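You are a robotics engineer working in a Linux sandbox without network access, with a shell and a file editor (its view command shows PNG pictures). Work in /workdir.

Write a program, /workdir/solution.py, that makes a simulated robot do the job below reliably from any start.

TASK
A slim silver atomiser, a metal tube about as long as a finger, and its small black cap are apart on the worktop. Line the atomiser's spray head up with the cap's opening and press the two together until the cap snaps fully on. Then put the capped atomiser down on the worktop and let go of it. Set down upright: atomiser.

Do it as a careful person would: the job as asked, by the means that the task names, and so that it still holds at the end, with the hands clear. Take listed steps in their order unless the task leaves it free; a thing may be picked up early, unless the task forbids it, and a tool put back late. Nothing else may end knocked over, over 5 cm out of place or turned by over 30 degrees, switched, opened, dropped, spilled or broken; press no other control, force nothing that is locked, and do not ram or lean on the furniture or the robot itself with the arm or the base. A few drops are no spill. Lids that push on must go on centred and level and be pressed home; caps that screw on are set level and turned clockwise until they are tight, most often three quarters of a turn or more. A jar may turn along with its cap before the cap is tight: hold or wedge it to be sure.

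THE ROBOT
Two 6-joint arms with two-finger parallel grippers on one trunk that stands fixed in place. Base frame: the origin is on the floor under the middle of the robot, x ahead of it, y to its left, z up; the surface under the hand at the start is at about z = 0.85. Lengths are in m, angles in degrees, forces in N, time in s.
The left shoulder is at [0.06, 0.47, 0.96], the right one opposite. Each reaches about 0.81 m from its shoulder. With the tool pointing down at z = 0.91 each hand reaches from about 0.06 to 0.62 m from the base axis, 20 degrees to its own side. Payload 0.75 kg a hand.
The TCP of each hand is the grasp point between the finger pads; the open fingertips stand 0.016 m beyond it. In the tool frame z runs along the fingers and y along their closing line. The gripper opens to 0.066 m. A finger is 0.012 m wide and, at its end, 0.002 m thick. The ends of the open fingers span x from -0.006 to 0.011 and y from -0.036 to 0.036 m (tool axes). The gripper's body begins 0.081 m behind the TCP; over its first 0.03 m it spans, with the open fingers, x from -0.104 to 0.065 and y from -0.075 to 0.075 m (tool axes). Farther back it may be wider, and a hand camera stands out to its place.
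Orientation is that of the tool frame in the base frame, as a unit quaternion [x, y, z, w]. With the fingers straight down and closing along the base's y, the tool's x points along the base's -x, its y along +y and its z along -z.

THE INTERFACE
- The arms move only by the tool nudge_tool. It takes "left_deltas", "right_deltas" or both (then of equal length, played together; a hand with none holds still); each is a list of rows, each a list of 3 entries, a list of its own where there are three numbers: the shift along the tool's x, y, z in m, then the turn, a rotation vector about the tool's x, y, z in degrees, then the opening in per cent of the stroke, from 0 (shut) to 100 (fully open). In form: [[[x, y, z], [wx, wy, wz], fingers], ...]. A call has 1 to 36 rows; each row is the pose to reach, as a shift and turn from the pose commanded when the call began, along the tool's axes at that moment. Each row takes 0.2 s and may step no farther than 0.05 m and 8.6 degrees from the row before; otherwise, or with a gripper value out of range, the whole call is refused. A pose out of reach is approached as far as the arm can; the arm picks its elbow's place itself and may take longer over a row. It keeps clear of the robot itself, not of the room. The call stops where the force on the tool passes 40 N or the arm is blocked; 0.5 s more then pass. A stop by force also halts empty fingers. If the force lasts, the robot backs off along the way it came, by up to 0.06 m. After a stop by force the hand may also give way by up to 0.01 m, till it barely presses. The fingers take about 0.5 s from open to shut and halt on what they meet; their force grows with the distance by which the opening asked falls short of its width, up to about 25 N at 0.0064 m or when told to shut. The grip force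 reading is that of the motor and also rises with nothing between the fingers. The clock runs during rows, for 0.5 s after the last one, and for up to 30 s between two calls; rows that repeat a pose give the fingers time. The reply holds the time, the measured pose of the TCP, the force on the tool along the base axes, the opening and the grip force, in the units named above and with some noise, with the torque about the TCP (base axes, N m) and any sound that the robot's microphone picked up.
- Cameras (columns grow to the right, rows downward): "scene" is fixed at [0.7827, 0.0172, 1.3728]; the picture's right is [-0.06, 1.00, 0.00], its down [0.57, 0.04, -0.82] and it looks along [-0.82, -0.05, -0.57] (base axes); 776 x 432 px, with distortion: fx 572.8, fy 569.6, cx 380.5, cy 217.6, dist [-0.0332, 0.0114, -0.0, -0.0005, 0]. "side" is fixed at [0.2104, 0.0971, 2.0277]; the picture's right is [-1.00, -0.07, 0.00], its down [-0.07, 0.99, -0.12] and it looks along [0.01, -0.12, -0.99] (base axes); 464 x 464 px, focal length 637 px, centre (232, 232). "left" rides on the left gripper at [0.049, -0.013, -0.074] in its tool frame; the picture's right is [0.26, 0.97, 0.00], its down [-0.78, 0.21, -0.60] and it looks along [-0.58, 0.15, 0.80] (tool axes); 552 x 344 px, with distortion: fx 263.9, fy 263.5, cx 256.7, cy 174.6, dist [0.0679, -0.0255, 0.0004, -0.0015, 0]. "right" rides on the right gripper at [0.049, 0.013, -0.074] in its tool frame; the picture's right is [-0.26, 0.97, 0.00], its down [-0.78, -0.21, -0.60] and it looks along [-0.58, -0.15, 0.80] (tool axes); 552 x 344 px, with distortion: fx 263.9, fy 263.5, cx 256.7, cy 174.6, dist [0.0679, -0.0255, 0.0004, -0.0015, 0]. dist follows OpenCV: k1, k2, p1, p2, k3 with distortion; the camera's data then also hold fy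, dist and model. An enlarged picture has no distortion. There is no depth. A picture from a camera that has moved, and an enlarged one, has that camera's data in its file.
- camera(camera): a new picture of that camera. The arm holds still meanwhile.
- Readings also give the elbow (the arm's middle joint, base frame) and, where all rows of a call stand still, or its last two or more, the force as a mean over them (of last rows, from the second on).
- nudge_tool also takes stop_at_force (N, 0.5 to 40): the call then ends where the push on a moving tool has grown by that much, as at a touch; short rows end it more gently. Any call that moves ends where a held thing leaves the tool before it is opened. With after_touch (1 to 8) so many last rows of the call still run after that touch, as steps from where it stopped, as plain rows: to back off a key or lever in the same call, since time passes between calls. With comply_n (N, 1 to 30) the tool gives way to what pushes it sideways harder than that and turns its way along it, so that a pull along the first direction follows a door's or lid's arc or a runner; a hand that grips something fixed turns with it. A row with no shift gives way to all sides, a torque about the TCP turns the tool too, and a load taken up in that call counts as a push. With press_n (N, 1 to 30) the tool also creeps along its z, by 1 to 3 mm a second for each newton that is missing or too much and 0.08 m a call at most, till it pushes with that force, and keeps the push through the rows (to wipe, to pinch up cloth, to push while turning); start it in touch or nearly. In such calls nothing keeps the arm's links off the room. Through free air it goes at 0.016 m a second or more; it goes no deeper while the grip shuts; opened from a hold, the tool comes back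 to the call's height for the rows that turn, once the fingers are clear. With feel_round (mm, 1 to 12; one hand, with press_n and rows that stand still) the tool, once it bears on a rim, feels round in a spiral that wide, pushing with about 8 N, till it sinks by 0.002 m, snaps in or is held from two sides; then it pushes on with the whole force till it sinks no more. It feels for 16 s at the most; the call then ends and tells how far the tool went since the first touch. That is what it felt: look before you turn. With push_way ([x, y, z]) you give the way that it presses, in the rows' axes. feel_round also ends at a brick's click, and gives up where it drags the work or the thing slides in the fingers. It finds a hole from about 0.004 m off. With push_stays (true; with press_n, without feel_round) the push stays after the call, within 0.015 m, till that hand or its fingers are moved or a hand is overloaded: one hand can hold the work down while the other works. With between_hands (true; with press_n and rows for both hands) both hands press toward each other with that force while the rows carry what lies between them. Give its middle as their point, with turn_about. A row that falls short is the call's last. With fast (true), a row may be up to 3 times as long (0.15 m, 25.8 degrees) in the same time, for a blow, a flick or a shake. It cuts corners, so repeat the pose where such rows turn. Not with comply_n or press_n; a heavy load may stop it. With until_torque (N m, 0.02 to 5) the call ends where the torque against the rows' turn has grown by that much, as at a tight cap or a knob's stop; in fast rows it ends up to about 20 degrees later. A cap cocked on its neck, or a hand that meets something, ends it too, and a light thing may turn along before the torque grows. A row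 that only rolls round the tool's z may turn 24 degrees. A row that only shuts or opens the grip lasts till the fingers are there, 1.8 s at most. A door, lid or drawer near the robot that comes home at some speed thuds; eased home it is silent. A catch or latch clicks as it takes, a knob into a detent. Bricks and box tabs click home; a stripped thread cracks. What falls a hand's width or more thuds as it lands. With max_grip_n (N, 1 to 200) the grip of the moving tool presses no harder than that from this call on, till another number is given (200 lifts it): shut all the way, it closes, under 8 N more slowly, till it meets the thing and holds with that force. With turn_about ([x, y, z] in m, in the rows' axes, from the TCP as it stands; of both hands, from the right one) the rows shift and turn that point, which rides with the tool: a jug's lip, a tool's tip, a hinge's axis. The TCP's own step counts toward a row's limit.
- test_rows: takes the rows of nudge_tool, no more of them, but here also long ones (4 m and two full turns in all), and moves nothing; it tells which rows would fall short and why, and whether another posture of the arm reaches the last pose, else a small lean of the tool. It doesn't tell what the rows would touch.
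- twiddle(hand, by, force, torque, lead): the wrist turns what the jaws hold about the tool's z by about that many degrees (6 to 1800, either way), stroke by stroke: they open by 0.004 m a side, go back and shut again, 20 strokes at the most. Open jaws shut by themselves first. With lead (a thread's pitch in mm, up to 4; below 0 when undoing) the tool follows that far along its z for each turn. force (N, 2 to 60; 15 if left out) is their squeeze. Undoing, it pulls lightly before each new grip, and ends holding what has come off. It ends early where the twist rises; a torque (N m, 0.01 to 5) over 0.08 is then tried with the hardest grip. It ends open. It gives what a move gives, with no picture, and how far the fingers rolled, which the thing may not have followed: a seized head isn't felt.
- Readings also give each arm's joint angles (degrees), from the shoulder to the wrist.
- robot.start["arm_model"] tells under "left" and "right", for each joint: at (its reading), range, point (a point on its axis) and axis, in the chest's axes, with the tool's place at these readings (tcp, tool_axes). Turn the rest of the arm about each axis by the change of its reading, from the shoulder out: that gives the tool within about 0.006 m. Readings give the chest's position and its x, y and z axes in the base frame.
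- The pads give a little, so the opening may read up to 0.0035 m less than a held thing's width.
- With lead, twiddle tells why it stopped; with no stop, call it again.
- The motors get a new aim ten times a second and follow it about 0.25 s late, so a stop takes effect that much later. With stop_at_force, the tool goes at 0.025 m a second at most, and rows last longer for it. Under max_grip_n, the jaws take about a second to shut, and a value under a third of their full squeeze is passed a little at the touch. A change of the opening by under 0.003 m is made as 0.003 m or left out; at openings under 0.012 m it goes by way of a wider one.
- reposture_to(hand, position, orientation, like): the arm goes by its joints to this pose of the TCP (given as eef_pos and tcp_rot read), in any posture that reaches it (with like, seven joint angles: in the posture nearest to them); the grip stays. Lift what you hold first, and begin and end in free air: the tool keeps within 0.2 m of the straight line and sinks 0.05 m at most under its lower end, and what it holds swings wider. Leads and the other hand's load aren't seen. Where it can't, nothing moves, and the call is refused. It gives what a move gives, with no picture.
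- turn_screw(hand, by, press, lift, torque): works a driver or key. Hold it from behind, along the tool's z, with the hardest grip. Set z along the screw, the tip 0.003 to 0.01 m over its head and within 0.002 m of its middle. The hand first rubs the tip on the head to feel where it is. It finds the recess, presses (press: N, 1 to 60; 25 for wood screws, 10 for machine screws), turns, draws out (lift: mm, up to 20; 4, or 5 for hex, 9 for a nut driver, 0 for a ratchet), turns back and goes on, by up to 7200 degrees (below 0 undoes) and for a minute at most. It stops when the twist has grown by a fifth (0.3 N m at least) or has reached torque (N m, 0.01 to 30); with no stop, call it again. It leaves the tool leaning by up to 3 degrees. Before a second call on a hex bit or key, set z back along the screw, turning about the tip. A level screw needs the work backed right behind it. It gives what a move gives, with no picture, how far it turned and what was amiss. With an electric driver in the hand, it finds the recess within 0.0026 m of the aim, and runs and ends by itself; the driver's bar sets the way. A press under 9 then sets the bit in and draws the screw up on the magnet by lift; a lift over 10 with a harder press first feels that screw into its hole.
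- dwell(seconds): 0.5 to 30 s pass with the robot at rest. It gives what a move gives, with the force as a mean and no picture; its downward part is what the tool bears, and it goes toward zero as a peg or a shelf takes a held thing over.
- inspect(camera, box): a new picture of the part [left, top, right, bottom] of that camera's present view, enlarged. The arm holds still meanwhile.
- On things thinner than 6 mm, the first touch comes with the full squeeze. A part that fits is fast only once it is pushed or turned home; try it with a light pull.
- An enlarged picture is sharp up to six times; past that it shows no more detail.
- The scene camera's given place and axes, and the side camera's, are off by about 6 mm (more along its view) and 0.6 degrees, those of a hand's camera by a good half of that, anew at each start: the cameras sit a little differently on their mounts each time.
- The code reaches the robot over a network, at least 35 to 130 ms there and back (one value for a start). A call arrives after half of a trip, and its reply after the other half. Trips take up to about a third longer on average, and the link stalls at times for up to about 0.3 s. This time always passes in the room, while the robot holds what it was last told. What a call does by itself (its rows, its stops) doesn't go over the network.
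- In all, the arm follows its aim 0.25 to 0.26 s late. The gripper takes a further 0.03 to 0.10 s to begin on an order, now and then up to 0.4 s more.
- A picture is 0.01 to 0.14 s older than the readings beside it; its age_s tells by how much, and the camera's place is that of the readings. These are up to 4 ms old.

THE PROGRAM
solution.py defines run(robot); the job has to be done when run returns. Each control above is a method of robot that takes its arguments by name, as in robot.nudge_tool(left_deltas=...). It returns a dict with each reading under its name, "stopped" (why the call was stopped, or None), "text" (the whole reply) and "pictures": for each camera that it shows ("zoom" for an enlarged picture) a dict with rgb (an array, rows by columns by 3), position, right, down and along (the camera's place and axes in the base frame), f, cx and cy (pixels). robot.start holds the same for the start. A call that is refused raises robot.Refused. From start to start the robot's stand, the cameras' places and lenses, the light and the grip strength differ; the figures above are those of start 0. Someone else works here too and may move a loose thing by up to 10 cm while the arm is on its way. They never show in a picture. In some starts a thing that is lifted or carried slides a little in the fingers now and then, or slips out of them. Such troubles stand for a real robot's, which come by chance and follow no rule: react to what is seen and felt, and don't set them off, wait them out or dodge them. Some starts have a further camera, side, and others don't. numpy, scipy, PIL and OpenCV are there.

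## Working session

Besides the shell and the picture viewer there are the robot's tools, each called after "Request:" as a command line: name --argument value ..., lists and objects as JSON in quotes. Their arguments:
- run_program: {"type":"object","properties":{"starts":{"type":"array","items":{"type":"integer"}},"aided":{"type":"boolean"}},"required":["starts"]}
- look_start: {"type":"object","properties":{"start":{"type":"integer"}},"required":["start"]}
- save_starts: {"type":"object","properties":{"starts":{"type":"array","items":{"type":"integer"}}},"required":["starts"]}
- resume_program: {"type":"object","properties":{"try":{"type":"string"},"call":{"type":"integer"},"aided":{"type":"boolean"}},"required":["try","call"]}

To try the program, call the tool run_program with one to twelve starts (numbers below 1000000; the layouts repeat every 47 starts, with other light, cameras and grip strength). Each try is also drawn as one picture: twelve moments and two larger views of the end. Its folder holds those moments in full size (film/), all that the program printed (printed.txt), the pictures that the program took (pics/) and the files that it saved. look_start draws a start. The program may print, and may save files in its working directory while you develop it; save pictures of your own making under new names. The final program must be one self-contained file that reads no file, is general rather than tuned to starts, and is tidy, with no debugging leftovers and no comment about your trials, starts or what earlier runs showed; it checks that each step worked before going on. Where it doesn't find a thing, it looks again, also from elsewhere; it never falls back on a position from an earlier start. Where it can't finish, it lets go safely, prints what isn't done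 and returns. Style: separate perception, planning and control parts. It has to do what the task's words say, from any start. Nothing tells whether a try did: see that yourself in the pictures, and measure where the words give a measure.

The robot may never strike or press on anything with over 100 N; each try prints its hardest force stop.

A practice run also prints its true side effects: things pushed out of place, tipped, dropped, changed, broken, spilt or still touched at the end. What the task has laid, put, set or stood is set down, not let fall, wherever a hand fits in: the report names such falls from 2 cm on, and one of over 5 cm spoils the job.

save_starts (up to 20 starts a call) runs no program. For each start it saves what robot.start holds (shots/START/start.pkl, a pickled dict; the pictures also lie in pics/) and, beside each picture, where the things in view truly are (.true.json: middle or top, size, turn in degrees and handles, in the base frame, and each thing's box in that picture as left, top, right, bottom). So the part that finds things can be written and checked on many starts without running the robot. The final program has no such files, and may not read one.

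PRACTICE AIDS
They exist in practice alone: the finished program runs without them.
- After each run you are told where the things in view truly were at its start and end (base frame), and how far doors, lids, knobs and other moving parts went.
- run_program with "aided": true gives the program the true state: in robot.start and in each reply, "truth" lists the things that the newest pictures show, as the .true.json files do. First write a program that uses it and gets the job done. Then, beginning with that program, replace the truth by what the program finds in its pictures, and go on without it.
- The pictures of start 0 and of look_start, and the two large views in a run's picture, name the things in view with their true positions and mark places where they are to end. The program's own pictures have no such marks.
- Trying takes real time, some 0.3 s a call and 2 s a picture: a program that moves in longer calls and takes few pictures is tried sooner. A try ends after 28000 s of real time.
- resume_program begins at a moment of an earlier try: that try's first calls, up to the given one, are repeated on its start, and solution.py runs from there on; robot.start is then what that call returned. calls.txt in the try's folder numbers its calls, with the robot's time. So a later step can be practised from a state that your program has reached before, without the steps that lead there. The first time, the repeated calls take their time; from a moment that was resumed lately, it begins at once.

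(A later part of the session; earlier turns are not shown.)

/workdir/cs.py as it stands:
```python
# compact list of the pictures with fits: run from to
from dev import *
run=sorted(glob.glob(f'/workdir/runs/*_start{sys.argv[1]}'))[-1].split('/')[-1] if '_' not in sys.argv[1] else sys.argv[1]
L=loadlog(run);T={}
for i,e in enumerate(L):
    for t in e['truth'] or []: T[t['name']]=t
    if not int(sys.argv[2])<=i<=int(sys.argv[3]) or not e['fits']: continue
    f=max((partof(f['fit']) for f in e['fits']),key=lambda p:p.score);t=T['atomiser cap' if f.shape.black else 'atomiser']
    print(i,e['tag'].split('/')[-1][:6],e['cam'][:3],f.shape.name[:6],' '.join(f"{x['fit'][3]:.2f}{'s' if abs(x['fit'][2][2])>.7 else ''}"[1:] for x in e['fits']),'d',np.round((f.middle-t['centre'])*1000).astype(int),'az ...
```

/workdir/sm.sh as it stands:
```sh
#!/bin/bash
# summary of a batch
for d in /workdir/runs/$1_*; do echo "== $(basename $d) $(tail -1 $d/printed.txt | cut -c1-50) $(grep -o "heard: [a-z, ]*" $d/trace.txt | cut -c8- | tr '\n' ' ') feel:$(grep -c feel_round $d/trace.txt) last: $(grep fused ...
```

```bash
cd /workdir && cp solution.py old/sol_023.py; cp -r src old/src_023; ./sm.sh 023; python cs.py 33 8 70; python cs.py 26 0 30
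```

```text
== 023_start22 calls 112 pics 35 cpu 18 t 167.1 snap  feel:0 last: 2 [ 0.7 -1.8  3.2] [ 0.4 -0.5] n=6
== 023_start23 calls 115 pics 36 cpu 19 t 170.8 snap  feel:0 last: 2 [-0.3 -0.6 -4.1] [-0.   1.2] n=6
== 023_start24 calls 114 pics 35 cpu 20 t 171.3 snap  feel:0 last: 2 [0.3 0.  5.4] [0.1 0.3] n=5
== 023_start25 calls 109 pics 35 cpu 20 t 169.6 snap  feel:0 last: 2 [1.  0.8 4.3] [0.2 0.2] n=6
== 023_start26 calls 125 pics 50 cpu 37 t 198.6 snap  feel:2 last: 2 [-0.3  0.1  3. ] [-0.4 -0.6] n=4
== 023_start27 calls 116 pics 38 cpu 22 t 181.3 snap  feel:0 last: 2 [0.4 0.2 3.4] [0.6 0.3] n=6
== 023_start28 calls 112 pics 39 cpu 25 t 175.6 snap  feel:2 last: 2 [-3.5  0.6  3.9] [1.4 0.7] n=6
== 023_start29 calls 106 pics 31 cpu 19 t 172.9 snap  feel:0 last: 2 [-0.2  0.4  4. ] [ 1.3 -1.1] n=4
== 023_start30 calls 110 pics 35 cpu 19 t 168.2 snap  feel:0 last: 2 [-1.   0.3  4.1] [ 0.1 -0.3] n=6
== 023_start31 calls 121 pics 37 cpu 22 t 187.4 snap  feel:0 last: 2 [-0.7 -1.   5.1] [-0.6  1.7] n=6
== 023_start32 calls 121 pics 44 cpu 28 t 187.7 snap  feel:0 last: 2 [-0.2  0.1  4.1] [ 0.4 -2.1] n=4
== 023_start33 calls 168 pics 82 cpu 62 t 247.4 snap  feel:2 last: 2 [ 0.3 -0.3  6.6] [-1.  1.] n=6
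8 decide rig atomis .43 .10 d [4 6 1] az 179 T [0.367, -0.1] -90 90
10 check rig atomis .07 d [-1 77  1] az -178 T [0.366, -0.179] -70 90
12 decide sce atomis 0.01 .00 d [ 286 -252    0] az -111 T [0.366, -0.179] -70 90
13 decide sce atomis .05 .11 d [89 95  0] az -30 T [0.366, -0.179] -70 90
14 decide sce atomis .05 .06 d [-68 173  -2] az 32 T [0.366, -0.179] -70 90
16 decide sid atomis .03 .06 d [172 158   0] az -93 T [0.366, -0.179] -70 90
17 decide sid atomis .11s d [-138  511   35] az up T [0.366, -0.179] -70 90
18 decide sid atomis .02 .03 d [194 303   0] az -51 T [0.366, -0.179] -70 90
21 decide sce atomis .00 .03 d [ 283 -258   -1] az -105 T [0.366, -0.179] -70 90
22 decide sce atomis .03 .08 d [ 255 -172   -1] az 0 T [0.366, -0.179] -70 90
23 decide sce atomis .07 .08 d [198 182   3] az -96 T [0.366, -0.179] -70 90
24 decide sce atomis .06s d [ -3 -30  34] az up T [0.366, -0.179] -70 90
26 decide sid atomis .03 .07 d [172 159   0] az -93 T [0.366, -0.179] -70 90
27 decide sid atomis .34 .06 d [ 7 -1 -6] az -160 T [0.366, -0.179] -70 90
31 decide rig atomis .27 .12 d [2 5 0] az -161 T [0.366, -0.179] -70 90
33 check rig atomis .44 d [ 0  6 -1] az -161 T [0.366, -0.179] -70 90
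44 check rig atomis .52 d [ 0  7 -1] az -160 T [0.366, -0.179] -70 90
47 look_a rig atomis .57 d [1 6 0] az -161 T [0.362, -0.181] -71 89
49 look_a rig atomis .65s d [-8  6 -6] az up T [0.392, -0.112] 123 2
50 true_a sce atomis .48s d [ 24   4 -14] az up T [0.392, -0.112] 123 2
68 decide lef cap .75s .30 .11 .13 d [-12 -18   4] az up T [0.4, 0.03] -90 0
1 decide sce atomis .28 .13 d [-1  4 -2] az 180 T [0.367, -0.05] -90 90
2 decide sce atomis .06 .05 d [185  -3   1] az 146 T [0.367, -0.05] -90 90
3 decide sce atomis .03 .09 d [218 319  -1] az 24 T [0.367, -0.05] -90 90
4 decide sce atomis .01s d [200 347  36] az up T [0.367, -0.05] -90 90
6 decide sid atomis .35 .12 d [  4 -12   0] az -180 T [0.367, -0.05] -90 90
8 decide sce cap .76s .48 .15 .47 .48 d [-3  5 -1] az up T [0.4, 0.08] -90 0
13 decide rig atomis .46 .12 d [6 2 3] az -174 T [0.367, -0.05] -90 90
15 check rig atomis .02 d [69 58  1] az -172 T [0.304, -0.109] -68 90
17 decide sce atomis .05 .05 d [224 109  -1] az -60 T [0.304, -0.109] -68 90
18 decide sce atomis .06 .06 d [326 245  -3] az -2 T [0.304, -0.109] -68 90
19 decide sce atomis .03 .03 d [ 253 -318   -1] az 123 T [0.304, -0.109] -68 90
20 decide sce atomis 0.03s d [289 111  36] az up T [0.304, -0.109] -68 90
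22 decide sid atomis .10 .09 d [256 -96   0] az 89 T [0.304, -0.109] -68 90
23 decide sid atomis .00s d [126  16  35] az up T [0.304, -0.109] -68 90
26 decide sce atomis .30 .14 d [ 0  2 -3] az -159 T [0.304, -0.109] -68 90
29 decide rig atomis .25 .08 d [7 3 0] az -154 T [0.304, -0.109] -68 90
```

```bash
cd /workdir; ls; wc -l src/*.py; cat mk.sh; cat harness.py; cat sc1.py
```

```text
cs.py
dev.py
e1.py
e10.py
e11.py
e12.py
e13.py
e14.py
e15.py
e16.py
e2.py
e3.py
e4.py
e5.py
e6.py
e7.py
e8.py
e9.py
ed.py
f1.py
f10.py
f11.py
f12.py
f13.py
f2.py
f3.py
f4.py
f5.py
f6.py
f7.py
f8.py
f9.py
fingers.pkl
harness.py
kin.py
last.sh
lg.py
lib0.py
m.png
m0.png
m1.png
m2.png
mk.sh
mont.py
old
pics
plot.py
probe.py
runs
sc1.py
shots
sm.sh
solution.py
src
st.py
start0
tab.py
tr.sh
v1.py
vw.py
  141 src/p0_head.py
  350 src/p1_fit.py
   85 src/p2_map.py
  133 src/p3_cam.py
  252 src/p4_plan.py
  271 src/p5_arm.py
  408 src/p6_job.py
 1640 total
#!/bin/bash
cd /workdir; if [ "$1" = final ]; then cat src/p*.py > solution.py; else cat src/p*.py harness.py $@ > solution.py; fi; python -c "import solution" && wc -l solution.py


# ---- development harness
import pickle, time, sys, traceback
np.set_printoptions(precision=4, suppress=True, linewidth=200)
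LOG = []; TRUTH = {}; TEXT = []
def say(*a): TEXT.append(' '.join(str(x) for x in a))
def stack():
    f, names = sys._getframe(2), []
    while f:
        if f.f_code.co_name[0] not in '_<' and isinstance(f.f_locals.get('self'), (Job, Hand, Camera, Finder)) and f.f_code.co_name not in ('run', 'send', 'follow', 'close_up', 'picture'): names.append(f.f_code.co_name)
        f = f.f_back
    return '/'.join(names[::-1][-3:])
def extra(r): return [l[:75] for l in r['text'].split('\n') if not l.startswith(('left', 'right', 'chest', 't:')) and l.strip()]
_call = Link.call
def _logged(self, control, **arguments):
    reply = _call(self, control, **arguments)
    entry = {'control': control, 'tag': stack(), 'args': {k: v for k, v in arguments.items() if 'deltas' not in k}, 'fits': [], 'truth': reply.get('truth')}
    for t in reply.get('truth') or []: TRUTH[t['name']] = t
    entry['pictures'] = {c: {k: v for k, v in p.items() if k != 'rgb'} for c, p in reply.get('pictures', {}).items()}
    for c, p in reply.get('pictures', {}).items():
        entry['file'] = f'v{len(LOG):03d}.jpg'; cv2.imwrite(entry['file'], p['rgb'][..., ::-1], [1, 97]); entry['cam'] = arguments.get('camera')
    entry['reading'] = r = {k: v for k, v in self.reading.items() if k not in ('pictures', 'text', 'truth', 'arm_model')}
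    LOG.append(entry)
    if control == 'nudge_tool':
        s = 'left' if 'left_deltas' in arguments else 'right'
        say(len(LOG) - 1, f"t{r['t']:.0f}", entry['tag'], s[0], len(arguments[s + '_deltas']), np.round(np.array(r[s + '_eef_pos']) * 1000, 1), 'w', r[s + '_gripper_width'], 'Fz', r[s + '_ft_force'][2], extra(reply) or '')
    else:
        say(len(LOG) - 1, entry['tag'], arguments.get('camera'), control, [(n[:12], TRUTH[n]['centre'], TRUTH[n]['yaw'], TRUTH[n]['tilt']) for n in ('atomiser', 'atomiser cap') if any(t['name'] == n for t in reply.get('truth') or [])])
    return reply
Link.call = _logged
_fit = fit_part
def fit_part(view, guess, *a, **k):
    p = _fit(view, guess, *a, **k)
    pk = lambda q: (q.shape.name, q.foot, q.axis, q.score)
    e = [e for e in LOG if e.get('file')][-1]
    e['frame'] = tuple(view.frame); e['fits'].append(dict(guess=pk(guess), fit=pk(p), args=a, opening=k.get('opening', False), behind=k.get('behind') and pk(k['behind'])))
    say('    fit', p.shape.name[:6], round(p.score, 2), np.round(p.middle * 1000, 1), np.round(p.axis, 2), 'moved', np.round((p.middle - guess.middle) * 1000, 1), round(angle_between(p.axis, guess.axis) / DEG, 1))
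    return p
def traced(cls, name, fmt):
    f = getattr(cls, name)
    def _g(self, *a, **k):
        r = f(self, *a, **k); say('  >>', name, fmt(self, r)); return r
    setattr(cls, name, _g)
_coh = cap_over_head
def cap_over_head(s):
    for one in s: o, a = _coh([one]); say('    view', np.round(o * 1000, 1), np.round(a[:2] / DEG, 1))
    o, a = _coh(s); say('  >> fused', len(s), np.round(o * 1000, 1), np.round(a[:2] / DEG, 1)); return o, a
traced(Job, 'true_axis', lambda s, r: np.round(r[:2] / DEG, 1))
traced(Hand, 'look_at_load', lambda s, r: (r, s.side, np.round(np.array(grip_of(s.held)) / [MM, DEG], 1), np.round(s.held.at(grip_of(s.held)[0]) * 1000, 1)))
traced(Hand, 'grasp', lambda s, r: (s.side, np.round(np.array(grip_of(s.held)) / [MM, DEG], 1), np.round(s.held.at(grip_of(s.held)[0]) * 1000, 1)))
_print = print
def print(*a): _print(*a, f'[{len(LOG)}]'); say('PRINT', *a)
_run = run
def run(robot):
    t = time.process_time()
    try: (scenario if 'scenario' in globals() else _run)(robot)
    finally:
        _print('calls', len(LOG), 'pics', sum('file' in e for e in LOG), 'cpu', round(time.process_time() - t), 't', LOG and LOG[-1]['reading']['t'])
        pickle.dump(LOG, open('log.pkl', 'wb')); open('trace.txt', 'w').write('\n'.join(TEXT) + '\n')

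def scenario(robot):
    job = Job(robot); job.choose_hands(); c = job.capper
    def take():
        for j in range(4):
            try: job.back_off(); job.take_cap(); job.check_grip(c); return
            except Mishap as m: print('M', m)
        raise Mishap('no')
    take()
    rng = np.random.default_rng(int(abs(robot.start['left_eef_pos'][0]) * 1e4))
    spot = level(c.load.middle) + TABLE_Z * UP
    for k in range(3):
        b = c.kinematics.bearing(spot)
        c.swing_to(lying_frame(c.held, spot + 0.045 * UP, b + rng.uniform(-60, 80) * DEG))
        c.held = None; c.set_opening(75); robot.dwell(seconds=2); c.shift(0.04 * UP)
        cap = job.finder.locate(CAP); say('LOCATED', cap)
        for ax in (cap.axis, -cap.axis):
            try:
                axes = hand_axes(azimuth(ax), 25 * DEG)
                f = Frame(cap.middle - axes @ np.array([0, 0, 0.07]), axes)
                if c.kinematics.reaches(f) and ax @ heading(b) > -0.3:
                    c.opening = 100.0; c.swing_to(f); s = c.camera.find(CAP, cap)
                    if s: c.camera.check(s, 2 * MM)
            except Mishap as m: say('M', m)
        take()
        if k < 2:
            c.swing_to(upright_frame(c.held, spot + 0.02 * UP, UP, side_approach(c.kinematics, spot))); c.lower_to_touch(0.05); c.let_go()
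            job.finder.note(Part(CAP, spot, UP)); take()
```

```bash
cd /workdir; cat src/p6_job.py
```

```text
class Finder:
    """Keeps track of the parts that rest on the worktop."""

    def __init__(self, link, hands):
        self.hands = hands
        self.fixed = [Camera(link, name) for name in ("scene", "side") if name in link.robot.start["pictures"]]
        self.known, self.false_leads = {}, []
        # The shapes of the known parts that a hand has laid down, and whose way round is certain.
        self.laid = set()

    def note(self, part):
        self.known[part.shape] = part
        return part

    def forget(self, part):
        self.known.pop(part.shape, None)
        self.laid.discard(part.shape)

    def doubt(self, part):
        """The part was not where it had been seen: what shows there counts for less from now on."""
        self.forget(part)
        self.false_leads.append(part.middle)

    def cameras(self):
        """Ever more places to look from: the fixed cameras, these again with the hands away, the free hands' cameras."""
        free = [hand for hand in self.hands if not hand.held]
        yield from self.fixed
        if any([hand.park() for hand in free]):
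            yield from self.fixed
        for hand in free:
            for frame in lookout_frames(hand.kinematics):
                hand.swing_to(frame)
                yield hand.camera
            hand.park()

    def locate(self, *shapes):
        """A resting part of one of the shapes: as last seen, else the first clear sighting, else the best faint one."""
        for shape in shapes:
            if shape in self.known:
                return self.known[shape]
        found = []
        for camera in self.cameras():
            for part in filter(None, map(camera.find, shapes)):
                doubts = sum(distance(part.middle, place) < 0.03 for place in self.false_leads)
                found.append(part._replace(score=part.score - 0.1 * doubts))
            if any(map(is_clear, found)):
                break
        if not found:
            raise Mishap(f"the {shapes[0].name} is nowhere to be seen")
        return self.note(best_of(found))


class Job:
    """The steps of the task. After a mishap they begin again and skip what is already in place."""

    ATTEMPTS = 24

    def __init__(self, robot):
        self.link = Link(robot)
        self.hands = left, right = Hand(self.link, "left"), Hand(self.link, "right")
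        left.other, right.other = right, left
        self.finder = Finder(self.link, self.hands)
        self.holder = self.capper = self.layout = None
        # Whether the holder has the atomiser's foot on the worktop.
        self.standing = False
        # The true vertical in the capper's readings, as the standing cap showed it.
        self.capper_up = None
        # How often the cap has not gone on. Every second time it is laid down, looked at and taken afresh.
        self.misses = 0

    def run(self):
        for _ in range(self.ATTEMPTS):
            try:
                self.back_off()
                self.choose_hands()
                if not self.link.snapped:
                    self.hold_upright()
                    self.put_cap_on()
                self.put_down()
                print("The atomiser is capped and stands on the worktop.")
                return
            except Mishap as mishap:
                print(f"Starting over: {mishap}.")
        self.give_up()

    def choose_hands(self):
        """The hand on the tube's side holds it, the other one brings the cap."""
        if self.holder:
            return
        tube, cap = self.finder.locate(TUBE), self.finder.locate(CAP)
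        self.capper, self.holder = self.hands if tube.middle[1] < cap.middle[1] else self.hands[::-1]
        top_views = [TopView(View(camera.first)) for camera in self.finder.fixed]
        self.holder.spots, self.capper.spots = rank_spots(top_views, [tube, cap])

    def atomiser_shapes(self):
        """What the atomiser may look like now. A cap that is not accounted for may sit loosely on it."""
        if self.link.snapped:
            return [CAPPED]
        return [TUBE] if self.capper.held or CAP in self.finder.known else [TUBE, CAPPED]

    # ---- taking and laying down

    def pick_up(self, hand, part, grip_for):
        """Go to a resting part, look for it afresh, take it and lift it. Returns it as it rested."""
        if not hand.other.held:
            hand.other.park()
        hand.opening = 100.0
        for _ in range(3):
            hand.swing_to(stand_off(part, grip_for(part)))
            before, part = part, hand.camera.find(part.shape, part)
            if not part:
                self.finder.doubt(before)
                raise Mishap(f"the {before.shape.name} is not where it was")
            self.finder.note(part)
            miss = distance(level(part.middle), level(before.middle))
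            if miss > 0.04 or grip_for(part).angle_to(grip_for(before)) > 25 * DEG:
                raise Mishap(f"the {part.shape.name} has moved")
            if miss < 0.02:
                break
        self.finder.doubt(part)
        part = hand.close_in(part, grip_for)
        hand.grasp(part)
        self.finder.false_leads.pop()
        hand.shift(0.05 * UP)
        return part

    def lay_down(self, hand):
        """Lay what the hand holds on a free spot, the way that it is best taken again."""
        taker = self.capper if hand.held.shape is CAP else self.holder
        others = list(self.finder.known.values()) + ([hand.other.load] if hand.other.held else [])
        spots = [spot for spot in taker.spots if all(distance(level(part.middle), level(spot)) > 0.1 for part in others)]
        frame = plan_laying(hand.kinematics, hand.held, taker.kinematics, spots, hand.other.hull)
        if frame:
            hand.shift(max(0.04 - hand.hull.height, 0) * UP)
            hand.swing_to(frame)
        hand.lower_to_touch(hand.hull.height + 0.03)
        part = hand.load
        hand.let_go()
        if frame:
            self.finder.laid.add(self.finder.note(part.laid_flat()).shape)

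    def fetch(self, hand, part, toward):
        """Take a part in the working grip. One that lies awkwardly for that is laid anew first, by either hand.

        So is a cap that is found on its side: that shows which of its ends is open.
        """
        way_known = part.shape is not CAP or part.standing or CAP in self.finder.laid
        if way_known and can_take(hand.kinematics, part, working_grip(part, toward)):
            return self.pick_up(hand, part, lambda seen: working_grip(seen, toward))
        for helper in (hand, hand.other):
            way = plan_plain_grip(helper.kinematics, part)
            if way:
                if helper.held:
                    self.lay_down(helper)
                self.pick_up(helper, part, lambda seen: plain_grip(seen, *way))
                self.lay_down(helper)
                raise Mishap(f"the {part.shape.name} had to be laid anew")
        self.finder.doubt(part)
        raise Mishap(f"the {part.shape.name} is out of reach")

    def check_grip(self, hand):
        shapes = self.atomiser_shapes() if hand is self.holder else [CAP]
        if not hand.look_at_load(shapes):
            name = hand.held.shape.name
            self.lay_down(hand)
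            raise Mishap(f"the {name} had shifted in the fingers")

    # ---- the tube

    def hold_upright(self):
        """End with the holder standing the atomiser on the worktop, clear of the cap."""
        holder, capper = self.holder, self.capper
        if holder.held:
            self.check_grip(holder)
        elif capper.held:
            capper.park()
        atomiser = holder.load if holder.held else self.finder.locate(*self.atomiser_shapes())
        cap = self.finder.locate(CAP) if atomiser.shape is TUBE and not capper.held else None
        if self.standing and leaves_room(holder.frame, atomiser, capper.kinematics, cap):
            return
        self.standing = False
        self.layout = plan_layout(holder.kinematics, capper.kinematics, holder.spots, cap)
        if self.layout is None:
            raise Mishap("there is no place for both hands to work")
        if not holder.held:
            self.fetch(holder, atomiser, self.layout.holder_toward)
            self.check_grip(holder)
        elif holder.hull.height < 0.03:
            holder.shift(0.045 * UP)
        holder.swing_to(upright_frame(holder.held, self.layout.spot + 0.035 * UP, UP, self.layout.holder_toward))
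        self.stand()
        holder.press(-4 * UP)

    def true_axis(self):
        """The held atomiser's axis in the room. The arm's readings of it are some degrees off, so other cameras weigh in."""
        tube = self.holder.load
        estimates = [(tube.axis, np.eye(3), np.full(3, 4 * DEG))]
        witnesses = [(self.finder.fixed[0], UP, 0.8 * DEG)]
        if self.capper_up is not None and distance(self.capper.frame.p, tube.top) < 0.12:
            witnesses.append((self.capper.camera, self.capper_up, 1.5 * DEG))
        for camera, up, error in witnesses:
            if camera.field.shows(tube.middle):
                view = camera.close_up(tube.ends, 0.04)
                seen = weigh_by_tone(view, fit_part(view, tube, np.eye(3) * 0.012, np.eye(3)[:2] * 4 * DEG))
                if seen.score > CLEARLY_SEEN and angle_between(seen.axis, tube.axis) < 14 * DEG:
                    deviations = np.array([error, 8 * DEG, 8 * DEG])
                    estimates.append((turn_onto(up, UP) @ seen.axis, sight_axes(view, seen), deviations))
        return unit(weighted_mean(estimates))

    def stand(self):
        """Straighten the atomiser, which is held just above the worktop, and lower it onto its foot."""
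        holder = self.holder
        self.check_grip(holder)
        holder.move(holder.frame.turned(turn_onto(self.true_axis(), UP), holder.load.foot))
        if not holder.lower_to_touch(0.07):
            raise Mishap("the atomiser does not meet the worktop")
        self.standing = True

    def put_down(self):
        """Set the capped atomiser down afresh, let go, and see that it stands with the hands away."""
        holder = self.holder
        if self.standing:
            self.standing = False
            holder.shift(0.02 * UP)
            self.stand()
        else:
            self.hold_upright()
            holder.press(np.zeros(3))
        self.capper.park()
        self.check_grip(holder)
        atomiser, self.standing = Part(CAPPED, level(holder.load.foot) + TABLE_Z * UP, UP), False
        holder.let_go()
        holder.shift(0.08 * UP)
        holder.park()
        if not (self.finder.fixed[0].check(atomiser, 0.012) or self.finder.locate(CAPPED).axis[2] > 0.9):
            raise Mishap("the atomiser has fallen over")
        if not self.link.snapped:
            raise Mishap("the cap has come loose")

    # ---- the cap

    def take_cap(self):
        cap = self.finder.locate(CAP)
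        cap = self.fetch(self.capper, cap, side_approach(self.capper.kinematics, cap.middle))
        if cap.standing:
            self.capper_up = cap.axis

    def take_cap_off(self):
        """Lift a cap that sits loosely on the atomiser."""
        capper, atomiser = self.capper, self.holder.load

        def grip_for(cap):
            return working_grip(cap, self.layout.capper_toward)

        cap = cap_of(atomiser._replace(axis=UP))
        capper.opening = 75.0
        capper.swing_to(stand_off(cap, grip_for(cap)))
        seen = capper.camera.check(atomiser, 0.012)
        if not seen:
            self.standing = False
            raise Mishap("the loose cap is not in the capper's view")
        capper.grasp(capper.close_in(cap_of(seen), grip_for))
        capper.move(capper.frame.shifted(0.04 * UP), step=5 * MM)
        self.holder.held = self.holder.held._replace(shape=TUBE)

    def over_head(self, tube, gap):
        """The capper's frame with the cap in line with the tube, this far above the head."""
        return upright_frame(self.capper.held, tube.at(TUBE_LENGTH + gap), tube.axis, self.layout.capper_toward)

    def find_head(self):
        """Carry the cap toward the tube and find that in the capper's own readings, which differ from the holder's."""
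        capper, toward = self.capper, self.layout.capper_toward
        tube = Part(TUBE, level(self.holder.load.foot) + TABLE_Z * UP, UP if self.capper_up is None else self.capper_up)
        back, aside = -heading(toward), heading(toward + capper.kinematics.side * np.pi / 2)

        def look(gap, offset, spread):
            frame = self.over_head(tube, gap).shifted(offset)
            if frame.p[2] > capper.frame.p[2] + 0.01:
                capper.shift((frame.p - capper.frame.p) * UP)
            capper.swing_to(frame)
            view = capper.camera.close_up([tube.at(0.04), tube.top], 0.01 + 2.5 * spread)
            return fit_upright(view, tube, spread, SHOULDER, behind=capper.load)

        self.check_grip(capper)
        looks = (look(gap, 0.11 * back + side * aside, 0.012) for gap, side in ((0.048, 0.04), (0.03, 0.06), (0.06, -0.04)))
        tube = next((seen for seen in looks if seen.score > SEEN), None)
        tube = tube and look(0.024, 0.04 * back, 6 * MM)
        if not tube or tube.score < SEEN - 0.05:
            self.standing = False
            raise Mishap("the spray head is not in the capper's view")
        return tube

    def sight(self, tube, spread):
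        """Look at cap and head from both hands. Returns the tube in the capper's readings, the cap's offset and its lean."""
        capper, holder = self.capper, self.holder
        sightings = []
        view = capper.camera.close_up([tube.at(0.055), capper.load.top], 0.01 + spread)
        cap = fit_held(view, capper.load, grip_of(capper.held)[0], 0.7)
        if cap.score < SEEN - 0.05:
            raise Mishap("the cap has shifted in the fingers")
        capper.held = capper.frame.inverse() @ cap
        head = fit_upright(view, tube, spread, 0.08, behind=cap)
        if head.score > SEEN:
            tube = head
            sightings.append((view, head, cap, 0.7 * DEG))

        def cap_over(own):
            rotation = turn_onto(tube.axis, own.axis)
            return Frame(own.top - rotation @ tube.top, rotation) @ cap

        view = holder.camera.close_up([holder.load.at(0.05), cap_over(holder.load).at(0.015)], 0.012)
        own = fit_held(view, holder.load, grip_of(holder.held)[0], 0.5)
        if own.score > SEEN - 0.05:
            holder.held = holder.frame.inverse() @ own
            seen = fit_upright(view, cap_over(own), 3 * MM, 0, behind=own, opening=True)
            if seen.score > SEEN:
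                sightings.append((view, own, seen, 2 * DEG))
        if not sightings:
            raise Mishap("cap and spray head are not both in view")
        offset, cap_axis = cap_over_head(sightings)
        axis = turn_onto(cap_axis, UP) @ cap.axis
        top = cap.foot - turn_onto(UP, axis) @ offset
        return Part(TUBE, top - TUBE_LENGTH * axis, axis), offset, angle_between(cap_axis, UP)

    def line_up(self):
        """Bring the cap in line just over the head, always coming from above. Returns the tube and the gap left."""
        tube = self.find_head()
        self.capper.move(self.over_head(tube, 0.028), self.over_head(tube, 0.012), step=5 * MM)
        for attempt in range(6):
            tube, offset, lean = self.sight(tube, 3 * MM if attempt else 4 * MM)
            if attempt == 5 or offset[2] < 7 * MM and np.linalg.norm(offset[:2]) < 0.7 * MM and lean < 3 * DEG:
                break
            from_above = [self.over_head(tube, 0.02)] if offset[2] < 7 * MM else []
            self.capper.move(*from_above, self.over_head(tube, 4 * MM), step=3 * MM)
        return tube, offset[2]

    def slip_on(self):
        """Lower the cap over the head, feeling round for the opening if it bears on it. Returns the way down."""
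        capper, depth = self.capper, TUBE_LENGTH - SHOULDER
        tube, gap = self.line_up()
        down = -UP if self.capper_up is None else -turn_onto(self.capper_up, UP) @ tube.axis

        def is_on():
            return self.link.snapped or (tube.top - capper.load.foot) @ tube.axis > depth - 6 * MM

        capper.lower_to_touch(gap + depth + 4 * MM, down, self.over_head(tube, gap), 3 * MM)
        if not is_on():
            capper.feel_round(12, down)
        if not is_on():
            self.misses += 1
            if self.misses % 2 == 0:
                capper.shift(0.04 * UP)
                self.lay_down(capper)
                self.finder.laid.discard(CAP)
            raise Mishap("the cap does not go over the spray head")
        return down

    def put_cap_on(self):
        """Press the cap home, and let go of it under a light push, since a slight pull would pop it off again."""
        capper = self.capper
        if self.holder.held.shape is CAPPED:
            self.take_cap_off()
        elif not capper.held:
            self.take_cap()
        down = self.slip_on()
        for force in (8, 12, 17, 24):
            if not self.link.snapped:
                capper.press(force * down)
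        capper.press(5 * down)
        if self.link.snapped:
            self.holder.held = self.holder.held._replace(shape=CAPPED)
            capper.let_go()
        if not self.link.snapped:
            raise Mishap("the cap has not snapped on")

    # ---- after a mishap

    def back_off(self):
        """Take the capper up and away from the head, and empty hands off the worktop."""
        self.standing = self.standing and bool(self.holder.held)
        for hand in self.hands:
            if hand.held and hand is self.capper and self.link.snapped:
                hand.let_go()
            if not hand.held and hand.opening < 75:
                hand.set_opening(75)
            in_the_way = hand.hull.gap(hand.other.hull) < 0.03 or hand.hull.height < 0.02
            if in_the_way and not (hand is self.holder and self.standing):
                hand.shift(0.05 * UP)

    def give_up(self):
        """Leave the parts on the worktop and the hands clear."""
        for hand in self.hands:
            try:
                if hand is self.holder and hand.held and self.standing:
                    hand.let_go()
                elif hand.held:
                    self.lay_down(hand)
                hand.park()
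            except Mishap as mishap:
                print(f"While letting go: {mishap}.")
        undone = "the capped atomiser may not be standing" if self.link.snapped else "the cap is not snapped onto the atomiser"
        print(f"Not done: {undone}.")


def run(robot):
    Job(robot).run()
```

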